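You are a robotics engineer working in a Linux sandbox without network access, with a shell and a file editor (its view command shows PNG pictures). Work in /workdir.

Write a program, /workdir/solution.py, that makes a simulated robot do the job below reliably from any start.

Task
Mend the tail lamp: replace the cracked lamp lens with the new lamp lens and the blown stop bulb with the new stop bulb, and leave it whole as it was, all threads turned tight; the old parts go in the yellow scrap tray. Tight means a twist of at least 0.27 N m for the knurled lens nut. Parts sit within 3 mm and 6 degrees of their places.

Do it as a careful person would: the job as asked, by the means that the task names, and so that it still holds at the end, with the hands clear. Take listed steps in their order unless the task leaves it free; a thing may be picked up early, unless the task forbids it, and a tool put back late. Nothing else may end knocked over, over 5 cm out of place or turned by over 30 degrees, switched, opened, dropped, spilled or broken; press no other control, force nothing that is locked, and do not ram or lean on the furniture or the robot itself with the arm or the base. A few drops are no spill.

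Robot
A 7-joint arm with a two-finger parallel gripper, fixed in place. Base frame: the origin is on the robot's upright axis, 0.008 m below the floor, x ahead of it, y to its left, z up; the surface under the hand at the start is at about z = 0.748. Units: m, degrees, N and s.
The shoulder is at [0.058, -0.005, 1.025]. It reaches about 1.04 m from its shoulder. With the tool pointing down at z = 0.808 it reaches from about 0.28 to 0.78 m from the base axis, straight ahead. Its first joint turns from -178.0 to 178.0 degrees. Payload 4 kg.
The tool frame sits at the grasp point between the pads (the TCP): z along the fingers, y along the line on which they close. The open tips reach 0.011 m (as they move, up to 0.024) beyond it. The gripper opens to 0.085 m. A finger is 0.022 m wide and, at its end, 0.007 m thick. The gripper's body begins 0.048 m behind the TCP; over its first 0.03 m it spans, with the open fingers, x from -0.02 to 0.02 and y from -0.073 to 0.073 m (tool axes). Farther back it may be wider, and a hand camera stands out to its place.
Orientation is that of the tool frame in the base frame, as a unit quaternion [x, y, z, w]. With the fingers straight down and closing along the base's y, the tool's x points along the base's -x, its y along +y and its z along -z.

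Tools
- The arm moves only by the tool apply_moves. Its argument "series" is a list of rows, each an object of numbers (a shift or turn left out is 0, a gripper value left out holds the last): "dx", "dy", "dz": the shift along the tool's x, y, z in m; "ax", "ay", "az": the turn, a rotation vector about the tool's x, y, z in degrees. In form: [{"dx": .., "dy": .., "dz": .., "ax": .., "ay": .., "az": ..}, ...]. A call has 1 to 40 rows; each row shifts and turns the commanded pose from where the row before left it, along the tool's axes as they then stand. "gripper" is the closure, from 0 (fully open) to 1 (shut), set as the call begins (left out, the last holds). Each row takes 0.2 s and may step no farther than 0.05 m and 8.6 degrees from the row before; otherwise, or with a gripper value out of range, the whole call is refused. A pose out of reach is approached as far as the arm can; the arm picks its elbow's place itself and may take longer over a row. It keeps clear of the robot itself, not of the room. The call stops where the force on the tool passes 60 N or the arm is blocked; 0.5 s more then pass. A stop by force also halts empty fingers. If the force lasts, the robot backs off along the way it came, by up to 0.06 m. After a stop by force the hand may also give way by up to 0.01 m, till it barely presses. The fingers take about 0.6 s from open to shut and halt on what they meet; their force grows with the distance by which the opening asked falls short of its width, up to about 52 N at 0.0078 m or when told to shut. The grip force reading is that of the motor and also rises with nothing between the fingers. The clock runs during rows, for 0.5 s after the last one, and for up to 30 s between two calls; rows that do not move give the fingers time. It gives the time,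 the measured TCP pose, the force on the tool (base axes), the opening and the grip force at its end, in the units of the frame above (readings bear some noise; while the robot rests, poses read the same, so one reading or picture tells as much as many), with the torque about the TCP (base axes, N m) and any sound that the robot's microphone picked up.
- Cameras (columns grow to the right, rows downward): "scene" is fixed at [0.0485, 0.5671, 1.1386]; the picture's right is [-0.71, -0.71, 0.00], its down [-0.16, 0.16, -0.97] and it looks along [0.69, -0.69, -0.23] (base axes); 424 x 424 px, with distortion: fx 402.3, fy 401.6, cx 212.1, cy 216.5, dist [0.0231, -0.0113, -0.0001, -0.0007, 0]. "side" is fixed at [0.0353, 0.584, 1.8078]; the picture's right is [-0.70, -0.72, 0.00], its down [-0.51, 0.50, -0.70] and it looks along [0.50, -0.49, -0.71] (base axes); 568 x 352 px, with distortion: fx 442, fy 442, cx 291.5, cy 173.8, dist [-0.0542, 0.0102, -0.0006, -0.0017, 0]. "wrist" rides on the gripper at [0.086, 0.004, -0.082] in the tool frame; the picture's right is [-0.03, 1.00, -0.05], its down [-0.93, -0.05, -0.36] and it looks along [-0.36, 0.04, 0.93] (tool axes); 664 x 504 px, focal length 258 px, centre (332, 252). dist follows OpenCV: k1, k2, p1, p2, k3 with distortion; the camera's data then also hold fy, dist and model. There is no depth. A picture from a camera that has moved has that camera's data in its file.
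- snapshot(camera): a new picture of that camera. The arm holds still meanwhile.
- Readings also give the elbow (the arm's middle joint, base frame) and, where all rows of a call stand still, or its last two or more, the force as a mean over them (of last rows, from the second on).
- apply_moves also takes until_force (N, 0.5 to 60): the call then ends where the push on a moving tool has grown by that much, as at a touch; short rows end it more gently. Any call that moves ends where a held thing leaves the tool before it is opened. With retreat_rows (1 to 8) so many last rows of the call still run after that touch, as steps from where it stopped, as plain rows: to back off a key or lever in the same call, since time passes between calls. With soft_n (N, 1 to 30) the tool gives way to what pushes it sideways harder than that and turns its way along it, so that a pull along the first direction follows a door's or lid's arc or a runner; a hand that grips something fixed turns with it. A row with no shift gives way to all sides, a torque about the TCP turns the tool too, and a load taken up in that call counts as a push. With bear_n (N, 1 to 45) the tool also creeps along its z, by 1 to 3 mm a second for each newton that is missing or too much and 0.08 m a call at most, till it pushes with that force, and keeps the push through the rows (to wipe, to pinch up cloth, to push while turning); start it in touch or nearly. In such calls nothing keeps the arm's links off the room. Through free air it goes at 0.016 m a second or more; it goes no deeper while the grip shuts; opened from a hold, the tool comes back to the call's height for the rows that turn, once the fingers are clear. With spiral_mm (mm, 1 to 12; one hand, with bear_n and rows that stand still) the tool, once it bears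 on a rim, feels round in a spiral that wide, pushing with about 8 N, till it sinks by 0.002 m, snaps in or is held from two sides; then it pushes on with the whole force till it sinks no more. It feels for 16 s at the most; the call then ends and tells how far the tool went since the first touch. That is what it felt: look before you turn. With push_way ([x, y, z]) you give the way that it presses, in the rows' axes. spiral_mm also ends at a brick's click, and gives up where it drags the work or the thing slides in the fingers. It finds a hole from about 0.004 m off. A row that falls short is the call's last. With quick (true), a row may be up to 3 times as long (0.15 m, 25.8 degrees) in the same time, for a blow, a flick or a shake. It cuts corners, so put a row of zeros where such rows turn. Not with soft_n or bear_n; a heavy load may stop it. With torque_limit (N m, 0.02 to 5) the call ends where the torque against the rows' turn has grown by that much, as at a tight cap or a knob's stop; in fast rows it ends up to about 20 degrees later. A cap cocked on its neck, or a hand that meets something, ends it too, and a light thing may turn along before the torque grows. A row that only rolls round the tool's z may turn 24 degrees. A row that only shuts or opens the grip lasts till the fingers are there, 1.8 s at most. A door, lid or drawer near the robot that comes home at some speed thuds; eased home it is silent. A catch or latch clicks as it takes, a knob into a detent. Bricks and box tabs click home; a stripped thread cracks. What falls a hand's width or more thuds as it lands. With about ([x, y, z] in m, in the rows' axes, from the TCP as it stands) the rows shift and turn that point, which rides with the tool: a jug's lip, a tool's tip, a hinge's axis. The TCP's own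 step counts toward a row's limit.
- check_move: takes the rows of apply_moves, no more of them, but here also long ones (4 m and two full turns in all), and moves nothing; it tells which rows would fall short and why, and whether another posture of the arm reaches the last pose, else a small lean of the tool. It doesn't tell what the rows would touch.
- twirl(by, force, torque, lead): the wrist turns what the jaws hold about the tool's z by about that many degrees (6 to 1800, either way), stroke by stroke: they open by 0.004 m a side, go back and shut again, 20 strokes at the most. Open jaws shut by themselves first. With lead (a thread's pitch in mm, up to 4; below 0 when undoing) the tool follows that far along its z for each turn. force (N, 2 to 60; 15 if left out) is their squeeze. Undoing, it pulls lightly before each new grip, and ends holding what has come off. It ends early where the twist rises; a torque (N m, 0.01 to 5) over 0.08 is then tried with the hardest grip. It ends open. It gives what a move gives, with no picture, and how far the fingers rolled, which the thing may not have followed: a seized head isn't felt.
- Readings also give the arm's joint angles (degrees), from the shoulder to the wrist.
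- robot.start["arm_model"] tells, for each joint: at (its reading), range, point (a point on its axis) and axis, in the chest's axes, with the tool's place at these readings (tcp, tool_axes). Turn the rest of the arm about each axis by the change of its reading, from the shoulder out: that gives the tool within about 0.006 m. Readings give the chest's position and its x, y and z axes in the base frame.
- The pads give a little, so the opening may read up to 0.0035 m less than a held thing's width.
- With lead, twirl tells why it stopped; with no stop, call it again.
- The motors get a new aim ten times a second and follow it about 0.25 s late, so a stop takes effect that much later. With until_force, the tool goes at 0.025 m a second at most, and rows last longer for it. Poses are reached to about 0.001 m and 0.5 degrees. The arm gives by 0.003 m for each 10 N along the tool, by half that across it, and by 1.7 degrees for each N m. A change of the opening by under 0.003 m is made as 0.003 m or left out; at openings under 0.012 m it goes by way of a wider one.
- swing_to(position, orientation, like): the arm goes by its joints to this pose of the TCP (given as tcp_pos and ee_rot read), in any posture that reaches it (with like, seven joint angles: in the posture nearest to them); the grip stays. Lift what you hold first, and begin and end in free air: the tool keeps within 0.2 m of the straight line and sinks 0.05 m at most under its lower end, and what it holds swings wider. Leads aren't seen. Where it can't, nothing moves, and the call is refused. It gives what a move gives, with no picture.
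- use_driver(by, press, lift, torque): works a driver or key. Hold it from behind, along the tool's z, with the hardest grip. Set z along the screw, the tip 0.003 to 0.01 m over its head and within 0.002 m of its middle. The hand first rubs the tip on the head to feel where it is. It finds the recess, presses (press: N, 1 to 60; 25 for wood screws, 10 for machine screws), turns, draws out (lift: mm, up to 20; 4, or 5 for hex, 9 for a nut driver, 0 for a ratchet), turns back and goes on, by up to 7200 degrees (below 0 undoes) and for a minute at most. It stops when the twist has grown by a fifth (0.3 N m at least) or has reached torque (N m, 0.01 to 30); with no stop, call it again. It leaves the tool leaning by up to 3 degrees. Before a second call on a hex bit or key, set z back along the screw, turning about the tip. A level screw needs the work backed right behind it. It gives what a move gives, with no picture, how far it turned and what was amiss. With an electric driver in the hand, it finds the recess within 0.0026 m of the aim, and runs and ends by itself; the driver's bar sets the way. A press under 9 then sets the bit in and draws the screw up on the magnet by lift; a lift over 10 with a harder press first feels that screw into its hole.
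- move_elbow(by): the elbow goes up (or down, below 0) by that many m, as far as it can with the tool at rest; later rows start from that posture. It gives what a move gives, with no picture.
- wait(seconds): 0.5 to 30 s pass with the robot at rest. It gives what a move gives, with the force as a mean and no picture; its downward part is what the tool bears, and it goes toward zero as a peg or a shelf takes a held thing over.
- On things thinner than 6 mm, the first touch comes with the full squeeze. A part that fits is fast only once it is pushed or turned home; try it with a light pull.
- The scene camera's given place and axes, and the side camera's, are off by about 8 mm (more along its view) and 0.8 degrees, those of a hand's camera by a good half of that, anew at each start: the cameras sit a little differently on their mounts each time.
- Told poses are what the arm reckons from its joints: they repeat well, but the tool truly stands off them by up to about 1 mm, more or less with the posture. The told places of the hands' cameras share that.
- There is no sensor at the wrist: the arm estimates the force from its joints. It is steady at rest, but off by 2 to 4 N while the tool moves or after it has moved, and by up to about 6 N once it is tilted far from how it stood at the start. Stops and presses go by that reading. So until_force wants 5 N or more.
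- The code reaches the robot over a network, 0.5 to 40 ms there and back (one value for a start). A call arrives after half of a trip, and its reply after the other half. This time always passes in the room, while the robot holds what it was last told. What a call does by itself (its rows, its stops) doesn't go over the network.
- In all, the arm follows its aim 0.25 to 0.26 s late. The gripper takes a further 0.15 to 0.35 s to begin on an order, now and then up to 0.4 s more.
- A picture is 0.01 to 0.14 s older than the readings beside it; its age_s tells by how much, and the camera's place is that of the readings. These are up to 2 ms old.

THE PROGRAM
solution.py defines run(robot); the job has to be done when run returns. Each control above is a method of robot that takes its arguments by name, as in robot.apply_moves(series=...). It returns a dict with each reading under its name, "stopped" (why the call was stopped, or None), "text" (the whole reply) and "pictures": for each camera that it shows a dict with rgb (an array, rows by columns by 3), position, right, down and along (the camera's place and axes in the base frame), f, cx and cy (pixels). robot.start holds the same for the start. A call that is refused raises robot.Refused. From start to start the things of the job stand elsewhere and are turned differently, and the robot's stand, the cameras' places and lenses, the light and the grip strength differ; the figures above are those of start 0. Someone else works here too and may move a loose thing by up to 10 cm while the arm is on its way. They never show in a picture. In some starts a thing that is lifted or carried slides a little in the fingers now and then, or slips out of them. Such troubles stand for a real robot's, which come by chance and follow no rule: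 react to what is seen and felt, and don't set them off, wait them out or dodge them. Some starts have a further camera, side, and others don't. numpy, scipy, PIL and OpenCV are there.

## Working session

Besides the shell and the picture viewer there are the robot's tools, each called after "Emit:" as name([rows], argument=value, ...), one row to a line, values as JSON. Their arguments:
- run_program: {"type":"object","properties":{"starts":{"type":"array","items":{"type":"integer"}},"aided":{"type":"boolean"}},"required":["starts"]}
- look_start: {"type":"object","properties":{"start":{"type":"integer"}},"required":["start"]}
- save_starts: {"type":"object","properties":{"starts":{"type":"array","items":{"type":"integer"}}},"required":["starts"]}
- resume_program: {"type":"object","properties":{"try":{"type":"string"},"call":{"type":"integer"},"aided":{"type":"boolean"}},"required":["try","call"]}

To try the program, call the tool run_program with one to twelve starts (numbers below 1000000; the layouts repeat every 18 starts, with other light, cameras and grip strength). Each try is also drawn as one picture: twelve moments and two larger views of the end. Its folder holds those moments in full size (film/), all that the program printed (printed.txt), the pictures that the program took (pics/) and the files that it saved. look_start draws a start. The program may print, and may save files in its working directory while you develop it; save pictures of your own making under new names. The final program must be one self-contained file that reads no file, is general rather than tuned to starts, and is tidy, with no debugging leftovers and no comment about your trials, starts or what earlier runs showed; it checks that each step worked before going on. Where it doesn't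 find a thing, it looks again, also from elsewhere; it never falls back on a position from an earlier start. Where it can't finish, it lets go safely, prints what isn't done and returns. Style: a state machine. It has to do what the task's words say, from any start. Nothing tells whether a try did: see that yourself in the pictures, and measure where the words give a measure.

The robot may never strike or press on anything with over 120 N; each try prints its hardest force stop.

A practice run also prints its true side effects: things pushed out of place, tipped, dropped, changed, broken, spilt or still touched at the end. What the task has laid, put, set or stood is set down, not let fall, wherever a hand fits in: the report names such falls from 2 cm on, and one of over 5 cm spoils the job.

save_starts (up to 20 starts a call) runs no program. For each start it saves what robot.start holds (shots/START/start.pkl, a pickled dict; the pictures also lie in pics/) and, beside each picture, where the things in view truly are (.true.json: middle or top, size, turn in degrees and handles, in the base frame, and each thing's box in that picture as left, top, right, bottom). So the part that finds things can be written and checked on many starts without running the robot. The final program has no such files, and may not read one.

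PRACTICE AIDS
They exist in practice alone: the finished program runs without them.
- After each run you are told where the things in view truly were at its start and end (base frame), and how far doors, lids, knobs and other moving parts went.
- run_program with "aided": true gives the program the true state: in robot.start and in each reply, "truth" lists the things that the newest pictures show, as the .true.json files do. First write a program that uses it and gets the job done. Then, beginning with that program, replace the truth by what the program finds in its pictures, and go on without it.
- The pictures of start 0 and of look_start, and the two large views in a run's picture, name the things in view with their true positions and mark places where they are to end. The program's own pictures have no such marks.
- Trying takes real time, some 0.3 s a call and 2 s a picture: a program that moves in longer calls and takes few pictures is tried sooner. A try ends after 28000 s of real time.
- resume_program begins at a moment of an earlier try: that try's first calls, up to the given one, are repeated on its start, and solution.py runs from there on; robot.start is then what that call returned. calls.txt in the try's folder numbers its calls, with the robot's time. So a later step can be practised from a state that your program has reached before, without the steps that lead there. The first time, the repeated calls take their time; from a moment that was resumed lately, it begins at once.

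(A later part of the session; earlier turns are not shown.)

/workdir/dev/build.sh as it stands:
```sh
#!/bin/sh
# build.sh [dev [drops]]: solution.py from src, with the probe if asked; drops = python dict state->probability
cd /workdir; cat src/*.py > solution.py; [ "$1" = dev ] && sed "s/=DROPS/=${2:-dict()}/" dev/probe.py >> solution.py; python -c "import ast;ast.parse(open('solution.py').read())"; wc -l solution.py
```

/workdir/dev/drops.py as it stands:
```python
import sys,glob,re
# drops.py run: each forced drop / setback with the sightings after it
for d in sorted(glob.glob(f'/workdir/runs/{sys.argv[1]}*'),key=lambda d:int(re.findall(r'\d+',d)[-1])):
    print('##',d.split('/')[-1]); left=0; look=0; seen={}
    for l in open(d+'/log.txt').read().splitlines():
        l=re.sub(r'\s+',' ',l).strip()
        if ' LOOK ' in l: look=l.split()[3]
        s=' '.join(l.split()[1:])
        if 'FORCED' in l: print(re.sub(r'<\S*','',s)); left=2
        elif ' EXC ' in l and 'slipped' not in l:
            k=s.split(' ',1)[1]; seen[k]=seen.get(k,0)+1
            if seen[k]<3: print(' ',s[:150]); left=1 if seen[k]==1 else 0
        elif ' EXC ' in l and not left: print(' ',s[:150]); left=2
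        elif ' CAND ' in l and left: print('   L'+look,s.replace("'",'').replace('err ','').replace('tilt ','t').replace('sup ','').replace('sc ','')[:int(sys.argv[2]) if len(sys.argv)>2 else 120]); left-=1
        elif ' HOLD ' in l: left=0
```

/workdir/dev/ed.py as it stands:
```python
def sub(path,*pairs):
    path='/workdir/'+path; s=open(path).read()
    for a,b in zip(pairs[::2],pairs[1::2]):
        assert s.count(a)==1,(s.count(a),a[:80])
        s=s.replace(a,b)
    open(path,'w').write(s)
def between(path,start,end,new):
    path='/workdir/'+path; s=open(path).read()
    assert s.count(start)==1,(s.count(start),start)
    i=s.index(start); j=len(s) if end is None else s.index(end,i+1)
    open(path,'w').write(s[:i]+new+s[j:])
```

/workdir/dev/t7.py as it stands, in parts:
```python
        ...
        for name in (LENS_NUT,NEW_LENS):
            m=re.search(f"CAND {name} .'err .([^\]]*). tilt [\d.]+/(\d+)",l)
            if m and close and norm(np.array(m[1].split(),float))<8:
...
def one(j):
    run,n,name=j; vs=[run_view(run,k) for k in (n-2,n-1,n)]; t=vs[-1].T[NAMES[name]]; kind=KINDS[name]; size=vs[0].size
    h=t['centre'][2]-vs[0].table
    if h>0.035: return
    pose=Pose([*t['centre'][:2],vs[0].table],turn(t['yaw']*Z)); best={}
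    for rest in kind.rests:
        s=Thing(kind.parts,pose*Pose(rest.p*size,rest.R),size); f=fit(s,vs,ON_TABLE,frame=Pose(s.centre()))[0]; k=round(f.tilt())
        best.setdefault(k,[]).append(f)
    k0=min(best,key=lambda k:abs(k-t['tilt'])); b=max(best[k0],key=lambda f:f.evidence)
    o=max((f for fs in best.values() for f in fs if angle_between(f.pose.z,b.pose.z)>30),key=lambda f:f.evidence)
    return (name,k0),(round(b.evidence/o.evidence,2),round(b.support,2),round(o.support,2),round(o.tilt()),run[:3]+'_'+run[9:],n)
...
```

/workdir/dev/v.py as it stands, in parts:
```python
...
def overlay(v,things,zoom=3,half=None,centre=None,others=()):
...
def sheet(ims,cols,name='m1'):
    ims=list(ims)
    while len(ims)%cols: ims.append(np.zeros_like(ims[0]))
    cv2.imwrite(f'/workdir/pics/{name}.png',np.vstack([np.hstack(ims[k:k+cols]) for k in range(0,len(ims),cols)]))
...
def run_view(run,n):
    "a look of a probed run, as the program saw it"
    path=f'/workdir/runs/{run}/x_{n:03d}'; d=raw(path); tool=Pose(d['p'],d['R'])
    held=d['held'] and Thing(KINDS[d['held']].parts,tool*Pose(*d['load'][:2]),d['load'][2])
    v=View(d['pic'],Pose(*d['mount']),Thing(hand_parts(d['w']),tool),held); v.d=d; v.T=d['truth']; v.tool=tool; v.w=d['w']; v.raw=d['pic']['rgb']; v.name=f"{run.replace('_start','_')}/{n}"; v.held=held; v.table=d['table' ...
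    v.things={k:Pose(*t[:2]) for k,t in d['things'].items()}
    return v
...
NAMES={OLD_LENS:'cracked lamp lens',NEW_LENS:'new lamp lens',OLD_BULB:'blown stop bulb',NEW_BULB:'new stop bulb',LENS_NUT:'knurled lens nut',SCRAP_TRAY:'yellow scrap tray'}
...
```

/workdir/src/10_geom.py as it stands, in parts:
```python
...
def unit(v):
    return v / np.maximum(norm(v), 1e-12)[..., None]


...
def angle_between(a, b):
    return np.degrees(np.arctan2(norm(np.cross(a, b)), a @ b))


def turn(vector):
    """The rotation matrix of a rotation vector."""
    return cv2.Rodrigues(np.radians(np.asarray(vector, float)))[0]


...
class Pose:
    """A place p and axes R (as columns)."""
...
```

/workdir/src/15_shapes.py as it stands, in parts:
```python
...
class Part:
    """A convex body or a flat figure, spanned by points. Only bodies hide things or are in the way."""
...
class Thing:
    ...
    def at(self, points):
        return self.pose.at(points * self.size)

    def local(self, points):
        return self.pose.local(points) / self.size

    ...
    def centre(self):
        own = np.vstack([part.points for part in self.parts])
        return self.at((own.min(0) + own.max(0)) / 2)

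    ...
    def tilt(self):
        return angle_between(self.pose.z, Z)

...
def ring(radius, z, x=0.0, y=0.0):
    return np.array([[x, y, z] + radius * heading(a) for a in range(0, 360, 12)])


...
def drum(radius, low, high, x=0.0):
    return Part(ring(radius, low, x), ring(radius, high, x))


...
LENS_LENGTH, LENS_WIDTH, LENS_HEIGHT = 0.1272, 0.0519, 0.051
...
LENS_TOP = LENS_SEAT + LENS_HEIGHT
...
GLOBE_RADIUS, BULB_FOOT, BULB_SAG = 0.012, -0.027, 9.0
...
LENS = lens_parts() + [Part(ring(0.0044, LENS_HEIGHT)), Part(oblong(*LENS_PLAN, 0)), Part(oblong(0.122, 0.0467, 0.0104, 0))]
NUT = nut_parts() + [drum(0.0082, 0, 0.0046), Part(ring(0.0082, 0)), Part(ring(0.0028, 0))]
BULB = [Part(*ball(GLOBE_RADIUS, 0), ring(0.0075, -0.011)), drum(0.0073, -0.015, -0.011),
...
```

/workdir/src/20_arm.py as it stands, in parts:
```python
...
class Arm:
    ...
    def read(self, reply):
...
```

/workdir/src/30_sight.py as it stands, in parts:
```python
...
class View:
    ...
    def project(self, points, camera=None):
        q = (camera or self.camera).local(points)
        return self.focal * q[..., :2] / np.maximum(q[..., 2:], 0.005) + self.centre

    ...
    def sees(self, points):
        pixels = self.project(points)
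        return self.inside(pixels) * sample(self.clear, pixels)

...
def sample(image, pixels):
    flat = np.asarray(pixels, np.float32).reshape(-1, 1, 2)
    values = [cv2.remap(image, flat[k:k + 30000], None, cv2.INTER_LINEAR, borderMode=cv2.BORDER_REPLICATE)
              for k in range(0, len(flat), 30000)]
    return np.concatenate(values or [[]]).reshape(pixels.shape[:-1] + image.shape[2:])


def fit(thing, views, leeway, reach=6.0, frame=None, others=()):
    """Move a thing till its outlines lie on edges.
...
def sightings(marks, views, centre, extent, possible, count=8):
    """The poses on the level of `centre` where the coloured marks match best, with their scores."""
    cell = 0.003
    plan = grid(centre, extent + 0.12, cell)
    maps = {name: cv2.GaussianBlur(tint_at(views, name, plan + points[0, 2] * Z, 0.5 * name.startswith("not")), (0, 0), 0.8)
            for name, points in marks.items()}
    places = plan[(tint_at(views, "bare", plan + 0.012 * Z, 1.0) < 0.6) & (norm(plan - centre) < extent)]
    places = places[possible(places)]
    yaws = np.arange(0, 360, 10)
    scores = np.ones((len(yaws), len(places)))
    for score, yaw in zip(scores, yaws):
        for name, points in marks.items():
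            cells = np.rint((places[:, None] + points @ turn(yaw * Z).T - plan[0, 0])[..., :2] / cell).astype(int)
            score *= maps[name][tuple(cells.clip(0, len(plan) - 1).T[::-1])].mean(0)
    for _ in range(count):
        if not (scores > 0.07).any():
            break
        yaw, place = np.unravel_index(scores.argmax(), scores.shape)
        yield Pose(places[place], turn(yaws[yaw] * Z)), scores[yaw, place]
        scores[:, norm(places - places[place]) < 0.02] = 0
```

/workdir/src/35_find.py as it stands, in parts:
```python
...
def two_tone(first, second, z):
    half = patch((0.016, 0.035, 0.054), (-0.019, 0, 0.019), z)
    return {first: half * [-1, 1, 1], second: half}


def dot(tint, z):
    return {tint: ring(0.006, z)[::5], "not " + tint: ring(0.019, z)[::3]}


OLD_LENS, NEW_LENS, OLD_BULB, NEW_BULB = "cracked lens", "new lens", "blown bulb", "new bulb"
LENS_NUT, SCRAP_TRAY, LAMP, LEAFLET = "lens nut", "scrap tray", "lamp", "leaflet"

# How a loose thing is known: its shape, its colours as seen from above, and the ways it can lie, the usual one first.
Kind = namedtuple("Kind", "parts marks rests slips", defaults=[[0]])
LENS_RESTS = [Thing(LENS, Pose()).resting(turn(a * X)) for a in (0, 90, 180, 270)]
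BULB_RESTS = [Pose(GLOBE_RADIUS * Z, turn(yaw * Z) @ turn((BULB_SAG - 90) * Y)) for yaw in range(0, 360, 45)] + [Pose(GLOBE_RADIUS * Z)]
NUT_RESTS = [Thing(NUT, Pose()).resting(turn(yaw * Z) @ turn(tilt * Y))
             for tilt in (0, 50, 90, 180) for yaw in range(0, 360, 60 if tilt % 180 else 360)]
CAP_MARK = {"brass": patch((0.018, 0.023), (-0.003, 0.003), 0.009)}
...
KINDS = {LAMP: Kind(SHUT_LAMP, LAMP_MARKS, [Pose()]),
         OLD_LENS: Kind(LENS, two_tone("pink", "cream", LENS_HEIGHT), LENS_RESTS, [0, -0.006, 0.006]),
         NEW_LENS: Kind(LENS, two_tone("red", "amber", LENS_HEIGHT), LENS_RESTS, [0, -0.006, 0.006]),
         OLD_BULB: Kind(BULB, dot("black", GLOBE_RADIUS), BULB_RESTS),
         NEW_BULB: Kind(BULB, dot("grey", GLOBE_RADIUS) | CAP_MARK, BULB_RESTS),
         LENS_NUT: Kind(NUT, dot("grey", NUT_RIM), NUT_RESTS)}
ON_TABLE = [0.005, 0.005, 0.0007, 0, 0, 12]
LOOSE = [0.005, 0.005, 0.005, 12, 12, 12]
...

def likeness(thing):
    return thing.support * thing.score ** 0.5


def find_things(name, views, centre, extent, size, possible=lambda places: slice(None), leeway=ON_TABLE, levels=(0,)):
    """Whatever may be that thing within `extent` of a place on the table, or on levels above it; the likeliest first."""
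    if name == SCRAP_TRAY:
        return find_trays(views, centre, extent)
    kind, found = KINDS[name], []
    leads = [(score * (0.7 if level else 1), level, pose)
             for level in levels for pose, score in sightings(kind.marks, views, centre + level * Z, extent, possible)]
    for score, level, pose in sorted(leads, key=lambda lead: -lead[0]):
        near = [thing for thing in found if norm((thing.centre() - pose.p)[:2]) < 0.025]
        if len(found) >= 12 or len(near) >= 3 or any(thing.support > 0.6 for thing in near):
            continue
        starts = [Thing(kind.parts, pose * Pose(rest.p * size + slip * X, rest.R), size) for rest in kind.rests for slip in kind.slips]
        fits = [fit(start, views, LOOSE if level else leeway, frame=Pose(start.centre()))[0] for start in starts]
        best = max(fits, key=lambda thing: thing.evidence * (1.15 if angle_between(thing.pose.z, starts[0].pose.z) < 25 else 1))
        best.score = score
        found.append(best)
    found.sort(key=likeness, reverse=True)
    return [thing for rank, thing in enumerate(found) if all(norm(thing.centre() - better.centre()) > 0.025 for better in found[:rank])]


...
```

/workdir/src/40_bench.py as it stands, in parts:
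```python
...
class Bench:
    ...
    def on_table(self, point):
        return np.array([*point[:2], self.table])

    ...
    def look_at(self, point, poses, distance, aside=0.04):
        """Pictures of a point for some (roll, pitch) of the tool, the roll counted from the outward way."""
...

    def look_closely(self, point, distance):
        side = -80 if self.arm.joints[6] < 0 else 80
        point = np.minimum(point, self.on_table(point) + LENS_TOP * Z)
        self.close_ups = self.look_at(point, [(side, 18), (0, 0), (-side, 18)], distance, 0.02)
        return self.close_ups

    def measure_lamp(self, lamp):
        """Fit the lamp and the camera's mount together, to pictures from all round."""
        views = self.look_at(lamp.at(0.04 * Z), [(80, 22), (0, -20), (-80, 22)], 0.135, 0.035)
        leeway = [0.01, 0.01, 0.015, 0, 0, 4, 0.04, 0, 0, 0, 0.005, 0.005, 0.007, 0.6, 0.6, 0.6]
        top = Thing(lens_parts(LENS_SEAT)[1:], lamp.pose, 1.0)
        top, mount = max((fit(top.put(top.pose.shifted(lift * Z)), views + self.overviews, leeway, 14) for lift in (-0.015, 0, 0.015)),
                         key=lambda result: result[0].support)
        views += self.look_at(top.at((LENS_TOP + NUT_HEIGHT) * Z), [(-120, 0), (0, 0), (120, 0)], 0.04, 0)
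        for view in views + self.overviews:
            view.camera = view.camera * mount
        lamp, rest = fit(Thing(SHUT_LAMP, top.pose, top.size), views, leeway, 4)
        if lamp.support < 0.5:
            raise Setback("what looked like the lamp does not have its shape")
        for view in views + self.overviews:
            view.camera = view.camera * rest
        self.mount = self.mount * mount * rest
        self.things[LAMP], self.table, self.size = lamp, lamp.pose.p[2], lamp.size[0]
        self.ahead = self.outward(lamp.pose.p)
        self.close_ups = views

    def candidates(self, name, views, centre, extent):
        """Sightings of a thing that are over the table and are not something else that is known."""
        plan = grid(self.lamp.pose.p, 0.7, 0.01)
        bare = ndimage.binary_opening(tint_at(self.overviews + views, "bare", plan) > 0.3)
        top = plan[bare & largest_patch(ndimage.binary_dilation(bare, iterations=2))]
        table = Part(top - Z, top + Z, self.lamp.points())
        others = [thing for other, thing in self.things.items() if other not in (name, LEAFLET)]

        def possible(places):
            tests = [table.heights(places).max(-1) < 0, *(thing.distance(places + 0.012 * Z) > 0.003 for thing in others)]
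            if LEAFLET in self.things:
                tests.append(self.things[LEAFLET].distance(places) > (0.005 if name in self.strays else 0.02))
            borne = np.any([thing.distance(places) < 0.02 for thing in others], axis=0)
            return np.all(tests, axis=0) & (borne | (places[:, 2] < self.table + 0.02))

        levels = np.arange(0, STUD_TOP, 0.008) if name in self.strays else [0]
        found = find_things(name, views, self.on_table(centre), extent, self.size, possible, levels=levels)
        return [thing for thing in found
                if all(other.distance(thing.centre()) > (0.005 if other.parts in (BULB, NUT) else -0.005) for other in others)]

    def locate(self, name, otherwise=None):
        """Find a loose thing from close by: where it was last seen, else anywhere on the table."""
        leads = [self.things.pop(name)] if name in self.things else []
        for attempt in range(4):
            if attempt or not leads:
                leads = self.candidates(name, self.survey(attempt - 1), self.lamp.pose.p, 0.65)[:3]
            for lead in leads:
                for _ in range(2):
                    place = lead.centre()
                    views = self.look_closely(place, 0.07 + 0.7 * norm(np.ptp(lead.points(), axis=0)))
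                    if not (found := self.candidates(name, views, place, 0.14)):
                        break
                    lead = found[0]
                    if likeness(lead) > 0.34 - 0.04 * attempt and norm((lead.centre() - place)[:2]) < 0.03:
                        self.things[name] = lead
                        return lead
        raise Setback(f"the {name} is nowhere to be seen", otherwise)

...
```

```bash
cd /workdir && python - <<'E'
exec(open('/workdir/dev/ed.py').read())
sub('src/15_shapes.py','''[drum(0.0082, 0, 0.0046), Part(ring(0.0082, 0)), Part(ring(0.0028, 0))]''','''[drum(0.0082, 0, 0.0046)]''')
between('src/35_find.py','# How a loose thing','LENS_RESTS =','''# How a thing is known: its shape, its colours as seen from above, the ways it can lie (the usual one
# first), shifts from which to start its fit, and a hole (z pointing out) that tells its faces apart.
Kind = namedtuple("Kind", "parts marks rests slips hole", defaults=[[0], None])
''')
sub('src/35_find.py','''two_tone("pink", "cream", LENS_HEIGHT), LENS_RESTS, [0, -0.006, 0.006])''','''two_tone("pink", "cream", LENS_HEIGHT), LENS_RESTS, [0, -0.006, 0.006], Pose(LENS_HEIGHT * Z))''',
'''two_tone("red", "amber", LENS_HEIGHT), LENS_RESTS, [0, -0.006, 0.006])''','''two_tone("red", "amber", LENS_HEIGHT), LENS_RESTS, [0, -0.006, 0.006], Pose(LENS_HEIGHT * Z))''',
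'''NUT_RIM), NUT_RESTS)}''','''NUT_RIM), NUT_RESTS, hole=Pose(R=turn(180 * X)))}''',
'''        best = max(fits, key=lambda thing: thing.evidence * (1.15 if angle_between(thing.pose.z, starts[0].pose.z) < 25 else 1))
''','''        best = max(fits, key=lambda thing: thing.evidence * credit(kind, thing, views))
''','''def likeness(thing):''','''def credit(kind, thing, views):
    """A factor for a way to lie: more for the usual one, and for one that has its hole where a hole shows."""
    darkness = []
    for view in views if kind.hole else ():
        points = thing.at(kind.hole.at(np.vstack([ring(0.001, 0), ring(0.006, 0)])))
        if unit(view.camera.p - points[0]) @ (thing.pose * kind.hole).z > 0.3 and view.sees(points).min() > 0.5:
            inner, outer = np.split(sample(view.rgb, view.project(points))[:, 0] + 20, 2)
            darkness.append(np.clip(4 * (1 - inner.mean() / np.percentile(outer, 20)), 0, 1))
    usual = abs(thing.tilt() - angle_between(kind.rests[0].z, Z)) < 25
    return 1 + 0.2 * usual + np.mean(darkness or 0)


def likeness(thing):''')
sub('dev/t7.py',"k=round(f.tilt())","k=round(f.tilt()); f.evidence*=credit(kind,f,vs)",'m=re.search(f"','m=re.search(rf"')
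E
OMP_NUM_THREADS=1 OPENBLAS_NUM_THREADS=1 python dev/t7.py 019 020 022 023 024 2>&1 | grep -v Warn
python - <<'E'
exec(open('dev/v.py').read())
ims=[]
for r,ns,name,half in (('023_start57',(78,79,80),NEW_LENS,0.075),('023_start56',(52,53,54),NEW_LENS,0.075),('024_start60',(49,50,51),NEW_LENS,0.075),('024_start57',(13,14,15),LENS_NUT,0.02)):
    for n in ns:
        v=run_view(r,n); c=np.array(v.T[NAMES[name]]['centre']); ims.append(overlay(v,[],210,half*258/v.camera.local(c)[2]*1.1,v.project(c)))
sheet(ims,6)
E
```

```text
('lens nut', 0) 20 0.87 0.51 0.56 180 020_44 34 | 0.99 0.48 0.5 180 019_39 28 | 1.12 0.59 0.57 180 020_45 28 | 1.16 0.6 0.57 180 020_46 52 | 1.17 0.57 0.54 180 020_51 28 |
('lens nut', 90) 3 1.55 0.52 0.37 0 023_59 21 | 1.79 0.51 0.47 0 024_57 12 | 2.96 0.53 0.42 50 024_57 15 |
('lens nut', 180) 3 1.56 0.62 0.66 0 024_60 69 | 1.64 0.61 0.65 0 024_60 12 | 1.67 0.59 0.62 0 024_60 15 |
('new lens', 0) 26 2.89 0.8 0.7 90 019_38 28 | 2.93 0.89 0.75 90 020_49 28 | 2.97 0.79 0.62 180 023_56 46 | 3.0 0.82 0.64 180 024_56 41 | 3.03 0.73 0.57 180 019_41 28 |
('new lens', 90) 8 1.0 0.78 0.8 90 023_57 80 | 1.04 0.85 0.86 90 023_57 83 | 1.07 0.76 0.76 90 023_56 54 | 1.09 0.88 0.87 90 024_60 48 | 1.11 0.82 0.81 90 024_60 51 |
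('new lens', 180) 2 1.2 0.71 0.64 0 024_58 48 | 1.22 0.83 0.75 0 024_58 45 |
```

View /workdir/pics/m1.png

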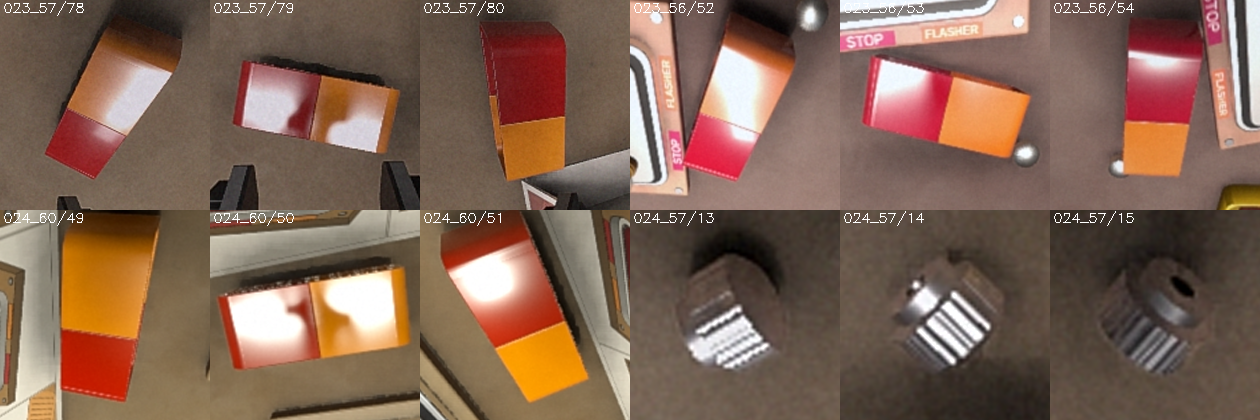

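```bash
cd /workdir && python - <<'E'
exec(open('/workdir/dev/ed.py').read())
sub('src/35_find.py','''np.clip(4 * (1 - inner.mean() / np.percentile(outer, 20)), 0, 1))''','''np.clip(4.7 - 5 * inner.mean() / np.percentile(outer, 20), -0.3, 1))''',
'''    usual = abs(thing.tilt() - angle_between(kind.rests[0].z, Z)) < 25
    return 1 + 0.2 * usual + np.mean(darkness or 0)''','''    return 1 + 0.2 * lies_as_usual(kind, thing) + np.mean(darkness or 0)''',
'''def credit(''','''def lies_as_usual(kind, thing):
    return abs(thing.tilt() - angle_between(kind.rests[0].z, Z)) < 25


def credit(''',
''' + [Pose(GLOBE_RADIUS * Z)]
''','''
''','''dot("black", GLOBE_RADIUS), BULB_RESTS)''','''dot("black", GLOBE_RADIUS), [BULB_STANDING, *BULB_RESTS])''','''| CAP_MARK, BULB_RESTS)''','''| CAP_MARK, [*BULB_RESTS, BULB_STANDING])''',
'''NUT_RESTS = [''','''BULB_STANDING = Pose(GLOBE_RADIUS * Z)
NUT_RESTS = [''',
'''possible=lambda places: slice(None), leeway=ON_TABLE, levels=(0,)):''','''possible=None, leeway=ON_TABLE, levels=(0,), others=()):''',
'''        best.score = score
''','''        best, _ = fit(best, views, LOOSE if level else leeway, 2, Pose(best.centre()), others)
        best.score = score
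''')
sub('src/30_sight.py','''    places = places[possible(places)]
''','''    if possible:
        places = places[possible(places)]
''')
sub('src/40_bench.py','levels=levels)','levels=levels, others=others)')
between('src/40_bench.py','    def look_closely(','    def measure_lamp','''    def look_closely(self, point, distance, all_round=False):
        side = -80 if self.arm.joints[6] < 0 else 80
        pitches = (20, -12, -45) if all_round else (0,)
        point = np.minimum(point, self.on_table(point) + LENS_TOP * Z)
        self.close_ups = self.look_at(point, [(side, 18), *((0, pitch) for pitch in pitches), (-side, 18)], distance, 0.02)
        return self.close_ups

''')
sub('src/40_bench.py','''                for _ in range(2):
                    place''','''                for all_round in (False, True):
                    place''','''axis=0)))
''','''axis=0)), all_round)
''','''                    if not (found := self.candidates(name, views, place, 0.14)):
                        break
                    lead = found[0]
                    if likeness''','''                    found = self.candidates(name, views, place, 0.14)
                    if not found or likeness(lead := found[0]) < 0.15:
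                        break
                    plain = all_round or name == SCRAP_TRAY or lies_as_usual(KINDS[name], lead)
                    if plain and likeness''')
E
OMP_NUM_THREADS=1 OPENBLAS_NUM_THREADS=1 python dev/t7.py 019 020 022 023 024 2>&1 | cut -c1-150; sh dev/build.sh dev "dict(unscrew_nut=1,fetch_lens=1,delay=(1.5,4))"
```

```text
('lens nut', 0) 20 1.24 0.51 0.56 180 020_44 34 | 1.41 0.48 0.5 180 019_39 28 | 1.6 0.59 0.57 180 020_45 28 | 1.65 0.6 0.57 180 020_46 52 | 1.67 0.57 
('lens nut', 90) 3 1.55 0.52 0.37 0 023_59 21 | 1.79 0.51 0.47 0 024_57 12 | 2.96 0.53 0.42 50 024_57 15 |
('lens nut', 180) 3 1.52 0.62 0.66 0 024_60 69 | 1.64 0.61 0.65 0 024_60 12 | 1.67 0.59 0.62 0 024_60 15 |
('new lens', 0) 26 2.89 0.8 0.7 90 019_38 28 | 2.97 0.79 0.62 180 023_56 46 | 3.0 0.82 0.64 180 024_56 41 | 3.0 0.89 0.69 180 020_49 28 | 3.03 0.73 0.
('new lens', 90) 8 1.0 0.78 0.8 90 023_57 80 | 1.04 0.85 0.86 90 023_57 83 | 1.07 0.76 0.76 90 023_56 54 | 1.09 0.88 0.87 90 024_60 48 | 1.11 0.82 0.8
('new lens', 180) 2 1.54 0.71 0.64 0 024_58 48 | 1.6 0.83 0.75 0 024_58 45 |
1620 solution.py
```

Emit:
run_program(starts=[58,60,61,62,63,64], aided=true)

```text
start 58: the program ran to its end; ended at 978 s after 548 calls; force stops 0; side effects: none; picture: runs/025_start58/film.png
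truly, at the start (base frame, m): new lamp lens middle [0.751, 0.14, 0.775], turned -122.0 degrees; new stop bulb middle [0.594, -0.129, 0.76], turned -88.0 degrees; knurled lens nut middle [0.723, -0.072, 0.842], turned -78.0 degrees; cracked lamp lens middle [0.723, -0.072, 0.807], turned -78.0 degrees; yellow scrap tray top [0.779, -0.333, 0.753], turned -91.0 degrees; bulb holder block middle [0.598, 0.196, 0.755], turned -28.0 degrees
truly, at the end (base frame, m): new lamp lens middle [0.722, -0.072, 0.807], turned -78.0 degrees; new stop bulb middle [0.716, -0.038, 0.808], turned 65.0 degrees; knurled lens nut middle [0.565, -0.022, 0.759], turned 143.0 degrees; cracked lamp lens middle [0.782, -0.29, 0.778], turned 179.0 degrees; blown stop bulb middle [0.738, -0.365, 0.772], turned 40.0 degrees; yellow scrap tray top [0.779, -0.333, 0.753], turned -91.0 degrees; yellow scrap tray middle [0.779, -0.333, 0.763], turned -91.0 degrees
park_nut: it slipped out of the fingers
seat_lens: it slipped out of the fingers
start_nut: the thread has not taken
start_nut: the thread has not taken
start_nut: the thread has not taken
start_nut: the thread has not taken
start_nut: the thread has not taken
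Not done: the lens nut is not tight on the new lens.

start 60: the program ran to its end; ended at 701 s after 321 calls; force stops 0; side effects: lamp nut was dropped, not set down; picture: runs/025_start60/film.png
truly, at the start (base frame, m): new lamp lens middle [0.706, 0.336, 0.761], turned -63.0 degrees; new stop bulb middle [0.573, 0.288, 0.746], turned -29.0 degrees; knurled lens nut middle [0.674, 0.226, 0.83], turned -52.0 degrees; cracked lamp lens middle [0.674, 0.226, 0.795], turned -52.0 degrees; yellow scrap tray top [0.866, 0.021, 0.74], turned -47.0 degrees; bulb holder block middle [0.463, 0.411, 0.742], turned -101.0 degrees
truly, at the end (base frame, m): new lamp lens middle [0.706, 0.336, 0.761], turned -63.0 degrees; new stop bulb middle [0.573, 0.288, 0.746], turned -29.0 degrees; knurled lens nut middle [0.621, 0.186, 0.748], turned -70.0 degrees; cracked lamp lens middle [0.675, 0.226, 0.795], turned -52.0 degrees; yellow scrap tray top [0.866, 0.021, 0.74], turned -47.0 degrees; yellow scrap tray middle [0.866, 0.021, 0.751], turned -47.0 degrees; bulb holder block middle [0.463, 0.411, 0.742], turned -101.0 degrees
park_nut: it slipped out of the fingers
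fetch_nut: the fingers met something above the lens nut
fetch_nut: the fingers met something above the lens nut
fetch_nut: the fingers met something above the lens nut
fetch_nut: the fingers met something above the lens nut
fetch_nut: the fingers met something above the lens nut
Not done: the cracked lens is not in the scrap tray.
Not done: the blown bulb is not in the scrap tray.
Not done: the new bulb is not home in its socket.
Not done: the new lens is not on the lamp.
Not done: the lens nut is not tight on the new lens.

start 61: the program ran to its end; ended at 496 s after 275 calls; force stops 0; side effects: none; picture: runs/025_start61/film.png
truly, at the start (base frame, m): new lamp lens middle [0.753, -0.134, 0.762], turned 71.0 degrees; new stop bulb middle [0.555, -0.323, 0.747], turned -147.0 degrees; knurled lens nut middle [0.642, -0.246, 0.831], turned -97.0 degrees; cracked lamp lens middle [0.642, -0.246, 0.796], turned -97.0 degrees; yellow scrap tray top [0.639, -0.496, 0.74], turned -102.0 degrees
truly, at the end (base frame, m): new lamp lens middle [0.753, -0.134, 0.762], turned 71.0 degrees; new stop bulb middle [0.45, -0.444, 0.747], turned -63.0 degrees; knurled lens nut middle [0.672, 0.083, 0.749], turned -160.0 degrees; cracked lamp lens middle [0.643, -0.247, 0.796], turned -97.0 degrees; yellow scrap tray top [0.639, -0.496, 0.74], turned -102.0 degrees; yellow scrap tray middle [0.639, -0.496, 0.752], turned -102.0 degrees; bulb holder block middle [0.569, -0.001, 0.743], turned -56.0 degrees
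park_nut: it slipped out of the fingers
lift_old_lens: the fingers closed to 0.0468 m on a thing 0.0525 m wide
lift_old_lens: the fingers closed to 0.0464 m on a thing 0.0525 m wide
lift_old_lens: the fingers closed to 0.0468 m on a thing 0.0525 m wide
lift_old_lens: the fingers closed to 0.0464 m on a thing 0.0525 m wide
lift_old_lens: the fingers closed to 0.0464 m on a thing 0.0525 m wide
Not done: the cracked lens is not in the scrap tray.
Not done: the blown bulb is not in the scrap tray.
Not done: the new bulb is not home in its socket.
Not done: the new lens is not on the lamp.
Not done: the lens nut is not tight on the new lens.

start 62: the program ran to its end; ended at 762 s after 436 calls; force stops 0; side effects: none; picture: runs/025_start62/film.png
truly, at the start (base frame, m): new lamp lens middle [0.519, 0.251, 0.763], turned -91.0 degrees; new stop bulb middle [0.519, 0.554, 0.748], turned 116.0 degrees; knurled lens nut middle [0.603, 0.376, 0.833], turned -43.0 degrees; cracked lamp lens middle [0.603, 0.376, 0.797], turned -43.0 degrees; yellow scrap tray top [0.797, 0.211, 0.741], turned -45.0 degrees
truly, at the end (base frame, m): new lamp lens middle [0.519, 0.221, 0.763], turned -84.0 degrees; new stop bulb middle [0.577, 0.4, 0.797], turned 105.0 degrees; amber flasher bulb middle [0.629, 0.351, 0.797], turned -43.0 degrees; knurled lens nut middle [0.395, 0.364, 0.747], turned 90.0 degrees; cracked lamp lens middle [0.799, 0.213, 0.767], turned 165.0 degrees; blown stop bulb middle [0.801, 0.157, 0.761], turned -118.0 degrees; yellow scrap tray top [0.798, 0.211, 0.741], turned -45.0 degrees; bulb holder block middle [0.456, 0.486, 0.743], turned 7.0 degrees; yellow scrap tray middle [0.798, 0.211, 0.752], turned -45.0 degrees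; leaflet middle [0.696, 0.588, 0.867], turned -45.0 degrees
park_nut: it slipped out of the fingers
fetch_lens: the fingers closed to 0.0476 m on a thing 0.0538 m wide
fetch_lens: the fingers closed to 0.0476 m on a thing 0.0538 m wide
fetch_lens: the fingers closed to 0.0476 m on a thing 0.0538 m wide
fetch_lens: the fingers closed to 0.0476 m on a thing 0.0538 m wide
fetch_lens: the fingers closed to 0.0476 m on a thing 0.0538 m wide
Not done: the new lens is not on the lamp.
Not done: the lens nut is not tight on the new lens.

start 63: the program ran to its end; ended at 865 s after 447 calls; force stops 0; side effects: none; picture: runs/025_start63/film.png
truly, at the start (base frame, m): new lamp lens middle [0.656, 0.369, 0.761], turned 42.0 degrees; new stop bulb middle [0.553, -0.022, 0.746], turned -166.0 degrees; knurled lens nut middle [0.7, -0.003, 0.828], turned -83.0 degrees; cracked lamp lens middle [0.7, -0.003, 0.793], turned -83.0 degrees; yellow scrap tray top [0.764, -0.287, 0.739], turned -76.0 degrees
truly, at the end (base frame, m): new lamp lens middle [0.583, -0.156, 0.761], turned 167.0 degrees; new stop bulb middle [0.696, 0.031, 0.794], turned 55.0 degrees; amber flasher bulb middle [0.704, -0.038, 0.794], turned -83.0 degrees; knurled lens nut middle [0.542, 0.096, 0.744], turned -165.0 degrees; cracked lamp lens middle [0.731, -0.272, 0.765], turned 104.0 degrees; blown stop bulb middle [0.781, -0.215, 0.758], turned 20.0 degrees; yellow scrap tray top [0.765, -0.287, 0.739], turned -76.0 degrees; yellow scrap tray middle [0.765, -0.287, 0.75], turned -76.0 degrees; leaflet middle [0.934, 0.02, 0.877], turned -83.0 degrees; bulb holder block middle [0.677, 0.224, 0.741], turned -52.0 degrees
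park_nut: it slipped out of the fingers
seat_lens: it slipped out of the fingers
right_lens: something is in the way under the new lens
right_lens: something is in the way under the new lens
right_lens: something is in the way under the new lens
right_lens: something is in the way under the new lens
right_lens: something is in the way under the new lens
give_up: it slipped out of the fingers
Not done: the new lens is not on the lamp.
Not done: the lens nut is not tight on the new lens.

start 64: the program ran to its end; ended at 495 s after 248 calls; force stops 0; side effects: none; picture: runs/025_start64/film.png
truly, at the start (base frame, m): new lamp lens middle [0.738, -0.014, 0.769], turned 78.0 degrees; new stop bulb middle [0.695, -0.115, 0.754], turned 83.0 degrees; knurled lens nut middle [0.641, -0.224, 0.835], turned -98.0 degrees; cracked lamp lens middle [0.641, -0.224, 0.801], turned -98.0 degrees; yellow scrap tray top [0.622, -0.487, 0.748], turned -83.0 degrees; bulb holder block middle [0.629, 0.052, 0.75], turned -142.0 degrees
truly, at the end (base frame, m): new lamp lens middle [0.738, -0.014, 0.769], turned 78.0 degrees; new stop bulb middle [0.695, -0.115, 0.754], turned 83.0 degrees; knurled lens nut middle [0.597, -0.207, 0.77], turned 50.0 degrees; cracked lamp lens middle [0.641, -0.224, 0.801], turned -98.0 degrees; yellow scrap tray top [0.622, -0.487, 0.748], turned -83.0 degrees; yellow scrap tray middle [0.622, -0.487, 0.76], turned -83.0 degrees
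park_nut: it slipped out of the fingers
fetch_nut: the fingers met something above the lens nut
fetch_nut: the fingers met something above the lens nut
fetch_nut: the fingers met something above the lens nut
fetch_nut: the fingers met something above the lens nut
fetch_nut: the fingers met something above the lens nut
Not done: the cracked lens is not in the scrap tray.
Not done: the blown bulb is not in the scrap tray.
Not done: the new bulb is not home in its socket.
Not done: the new lens is not on the lamp.
Not done: the lens nut is not tight on the new lens.
```

```bash
cd /workdir && python dev/drops.py 025 75
```

```text
## 025_start58
#97 FORCED DROP lens nut travel 145
   L12 #104 CAND lens nut [[-0.5 0.1 -2.2] t90.0/90 0.62 0.72, [ 77.1 -18.1 -2.6] 
   L17 #124 CAND lens nut [[ 0.4 0.5 -0.5] t90.0/90 0.59 0.60, [ 79. -37.4 21.6] t
#309 FORCED DROP new lens travel 164
   L50 #315 CAND new lens [[-0. 1.2 -4.1] t90.0/90 0.73 0.67, [ 28. -41.5 -4.5] t9
   L55 #325 CAND new lens [[-0.5 -0.3 -1.6] t90.0/90 0.81 0.82, [-15.4 22.1 -1.3] 
  #458 EXC start_nut Setback('the thread has not taken')
  #476 EXC start_nut Setback('the thread has not taken')
## 025_start60
#85 FORCED DROP lens nut travel 144
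   L12 #92 CAND lens nut [[ 0.1 -0.9 -1.7] t90.0/90 0.49 0.80, [-0.8 39.2 59. ] t1
   L17 #113 CAND lens nut [[-0. -0.5 -0.7] t90.0/90 0.58 0.63, [ 99.9 100.3 65.9] 
  #122 EXC fetch_nut Setback('the fingers met something above the lens nut')
   L21 #136 CAND lens nut [[-0.2 -0.3 -1.8] t90.0/90 0.45 0.77, [-38.5 92.8 16.2] 
  #169 EXC fetch_nut Setback('the fingers met something above the lens nut')
## 025_start61
#96 FORCED DROP lens nut travel 144
   L12 #103 CAND lens nut [[322.4 254.3 9.4] t96.8/90 0.46 0.24, [317.4 192.9 15.5
   L17 #125 CAND lens nut [[318.1 220.2 20.4] t56.4/90 0.36 0.29, [459.9 269.3 16.
  #211 EXC lift_old_lens Setback('the fingers closed to 0.0468 m on a thing 0.0525 m wide')
  #226 EXC lift_old_lens Setback('the fingers closed to 0.0464 m on a thing 0.0525 m wide')
  #241 EXC lift_old_lens Setback('the fingers closed to 0.0468 m on a thing 0.0525 m wide')
  #256 EXC lift_old_lens Setback('the fingers closed to 0.0464 m on a thing 0.0525 m wide')
## 025_start62
#90 FORCED DROP lens nut travel 147
   L12 #97 CAND lens nut [[0.4 1.5 0.5] t90.0/90 0.56 0.84, [169.9 44.3 38.3] t50.
   L17 #117 CAND lens nut [[0.6 1.1 0.9] t90.0/90 0.54 0.81, [140.1 -1.5 69.8] t49
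  #329 EXC fetch_lens Setback('the fingers closed to 0.0476 m on a thing 0.0538 m wide')
   L54 #338 CAND new lens [[ 0.3 -0.3 0.2] t0.0/0 0.83 0.73, [30.8 3.1 0.6] t0.0/0
  #354 EXC fetch_lens Setback('the fingers closed to 0.0476 m on a thing 0.0538 m wide')
## 025_start63
#87 FORCED DROP lens nut travel 144
   L12 #94 CAND lens nut [[-0.1 0.4 -0.1] t0.4/0 0.76 0.55, [-28.8 17.2 -74.4] t85
#243 FORCED DROP new lens travel 166
   L39 #249 CAND new lens [[-0.3 -0.5 -1.1] t90.0/90 0.83 0.69]
   L44 #262 CAND new lens [[-0.7 -0.2 -0.4] t90.0/90 0.83 0.80, [ -7.7 -20.9 21.3]
  #382 EXC right_lens Setback('something is in the way under the new lens')
  #398 EXC right_lens Setback('something is in the way under the new lens')
  #443 EXC give_up Dropped('it slipped out of the fingers')
## 025_start64
#90 FORCED DROP lens nut travel 143
   L12 #97 CAND lens nut [[-0.3 0.1 2.4] t177.9/0 0.54 0.54, [92.9 76.2 7.4] t13.7
   L17 #118 CAND lens nut [[-0.2 0.1 -0.7] t3.2/0 0.57 0.33, [ 13.9 33.1 -13.3] t2
  #151 EXC fetch_nut Setback('the fingers met something above the lens nut')
   L27 #165 CAND lens nut [[ 0. 0.2 -1.2] t2.1/0 0.60 0.47, [20.1 57.7 -8.2] t54.9
  #173 EXC fetch_nut Setback('the fingers met something above the lens nut')
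```

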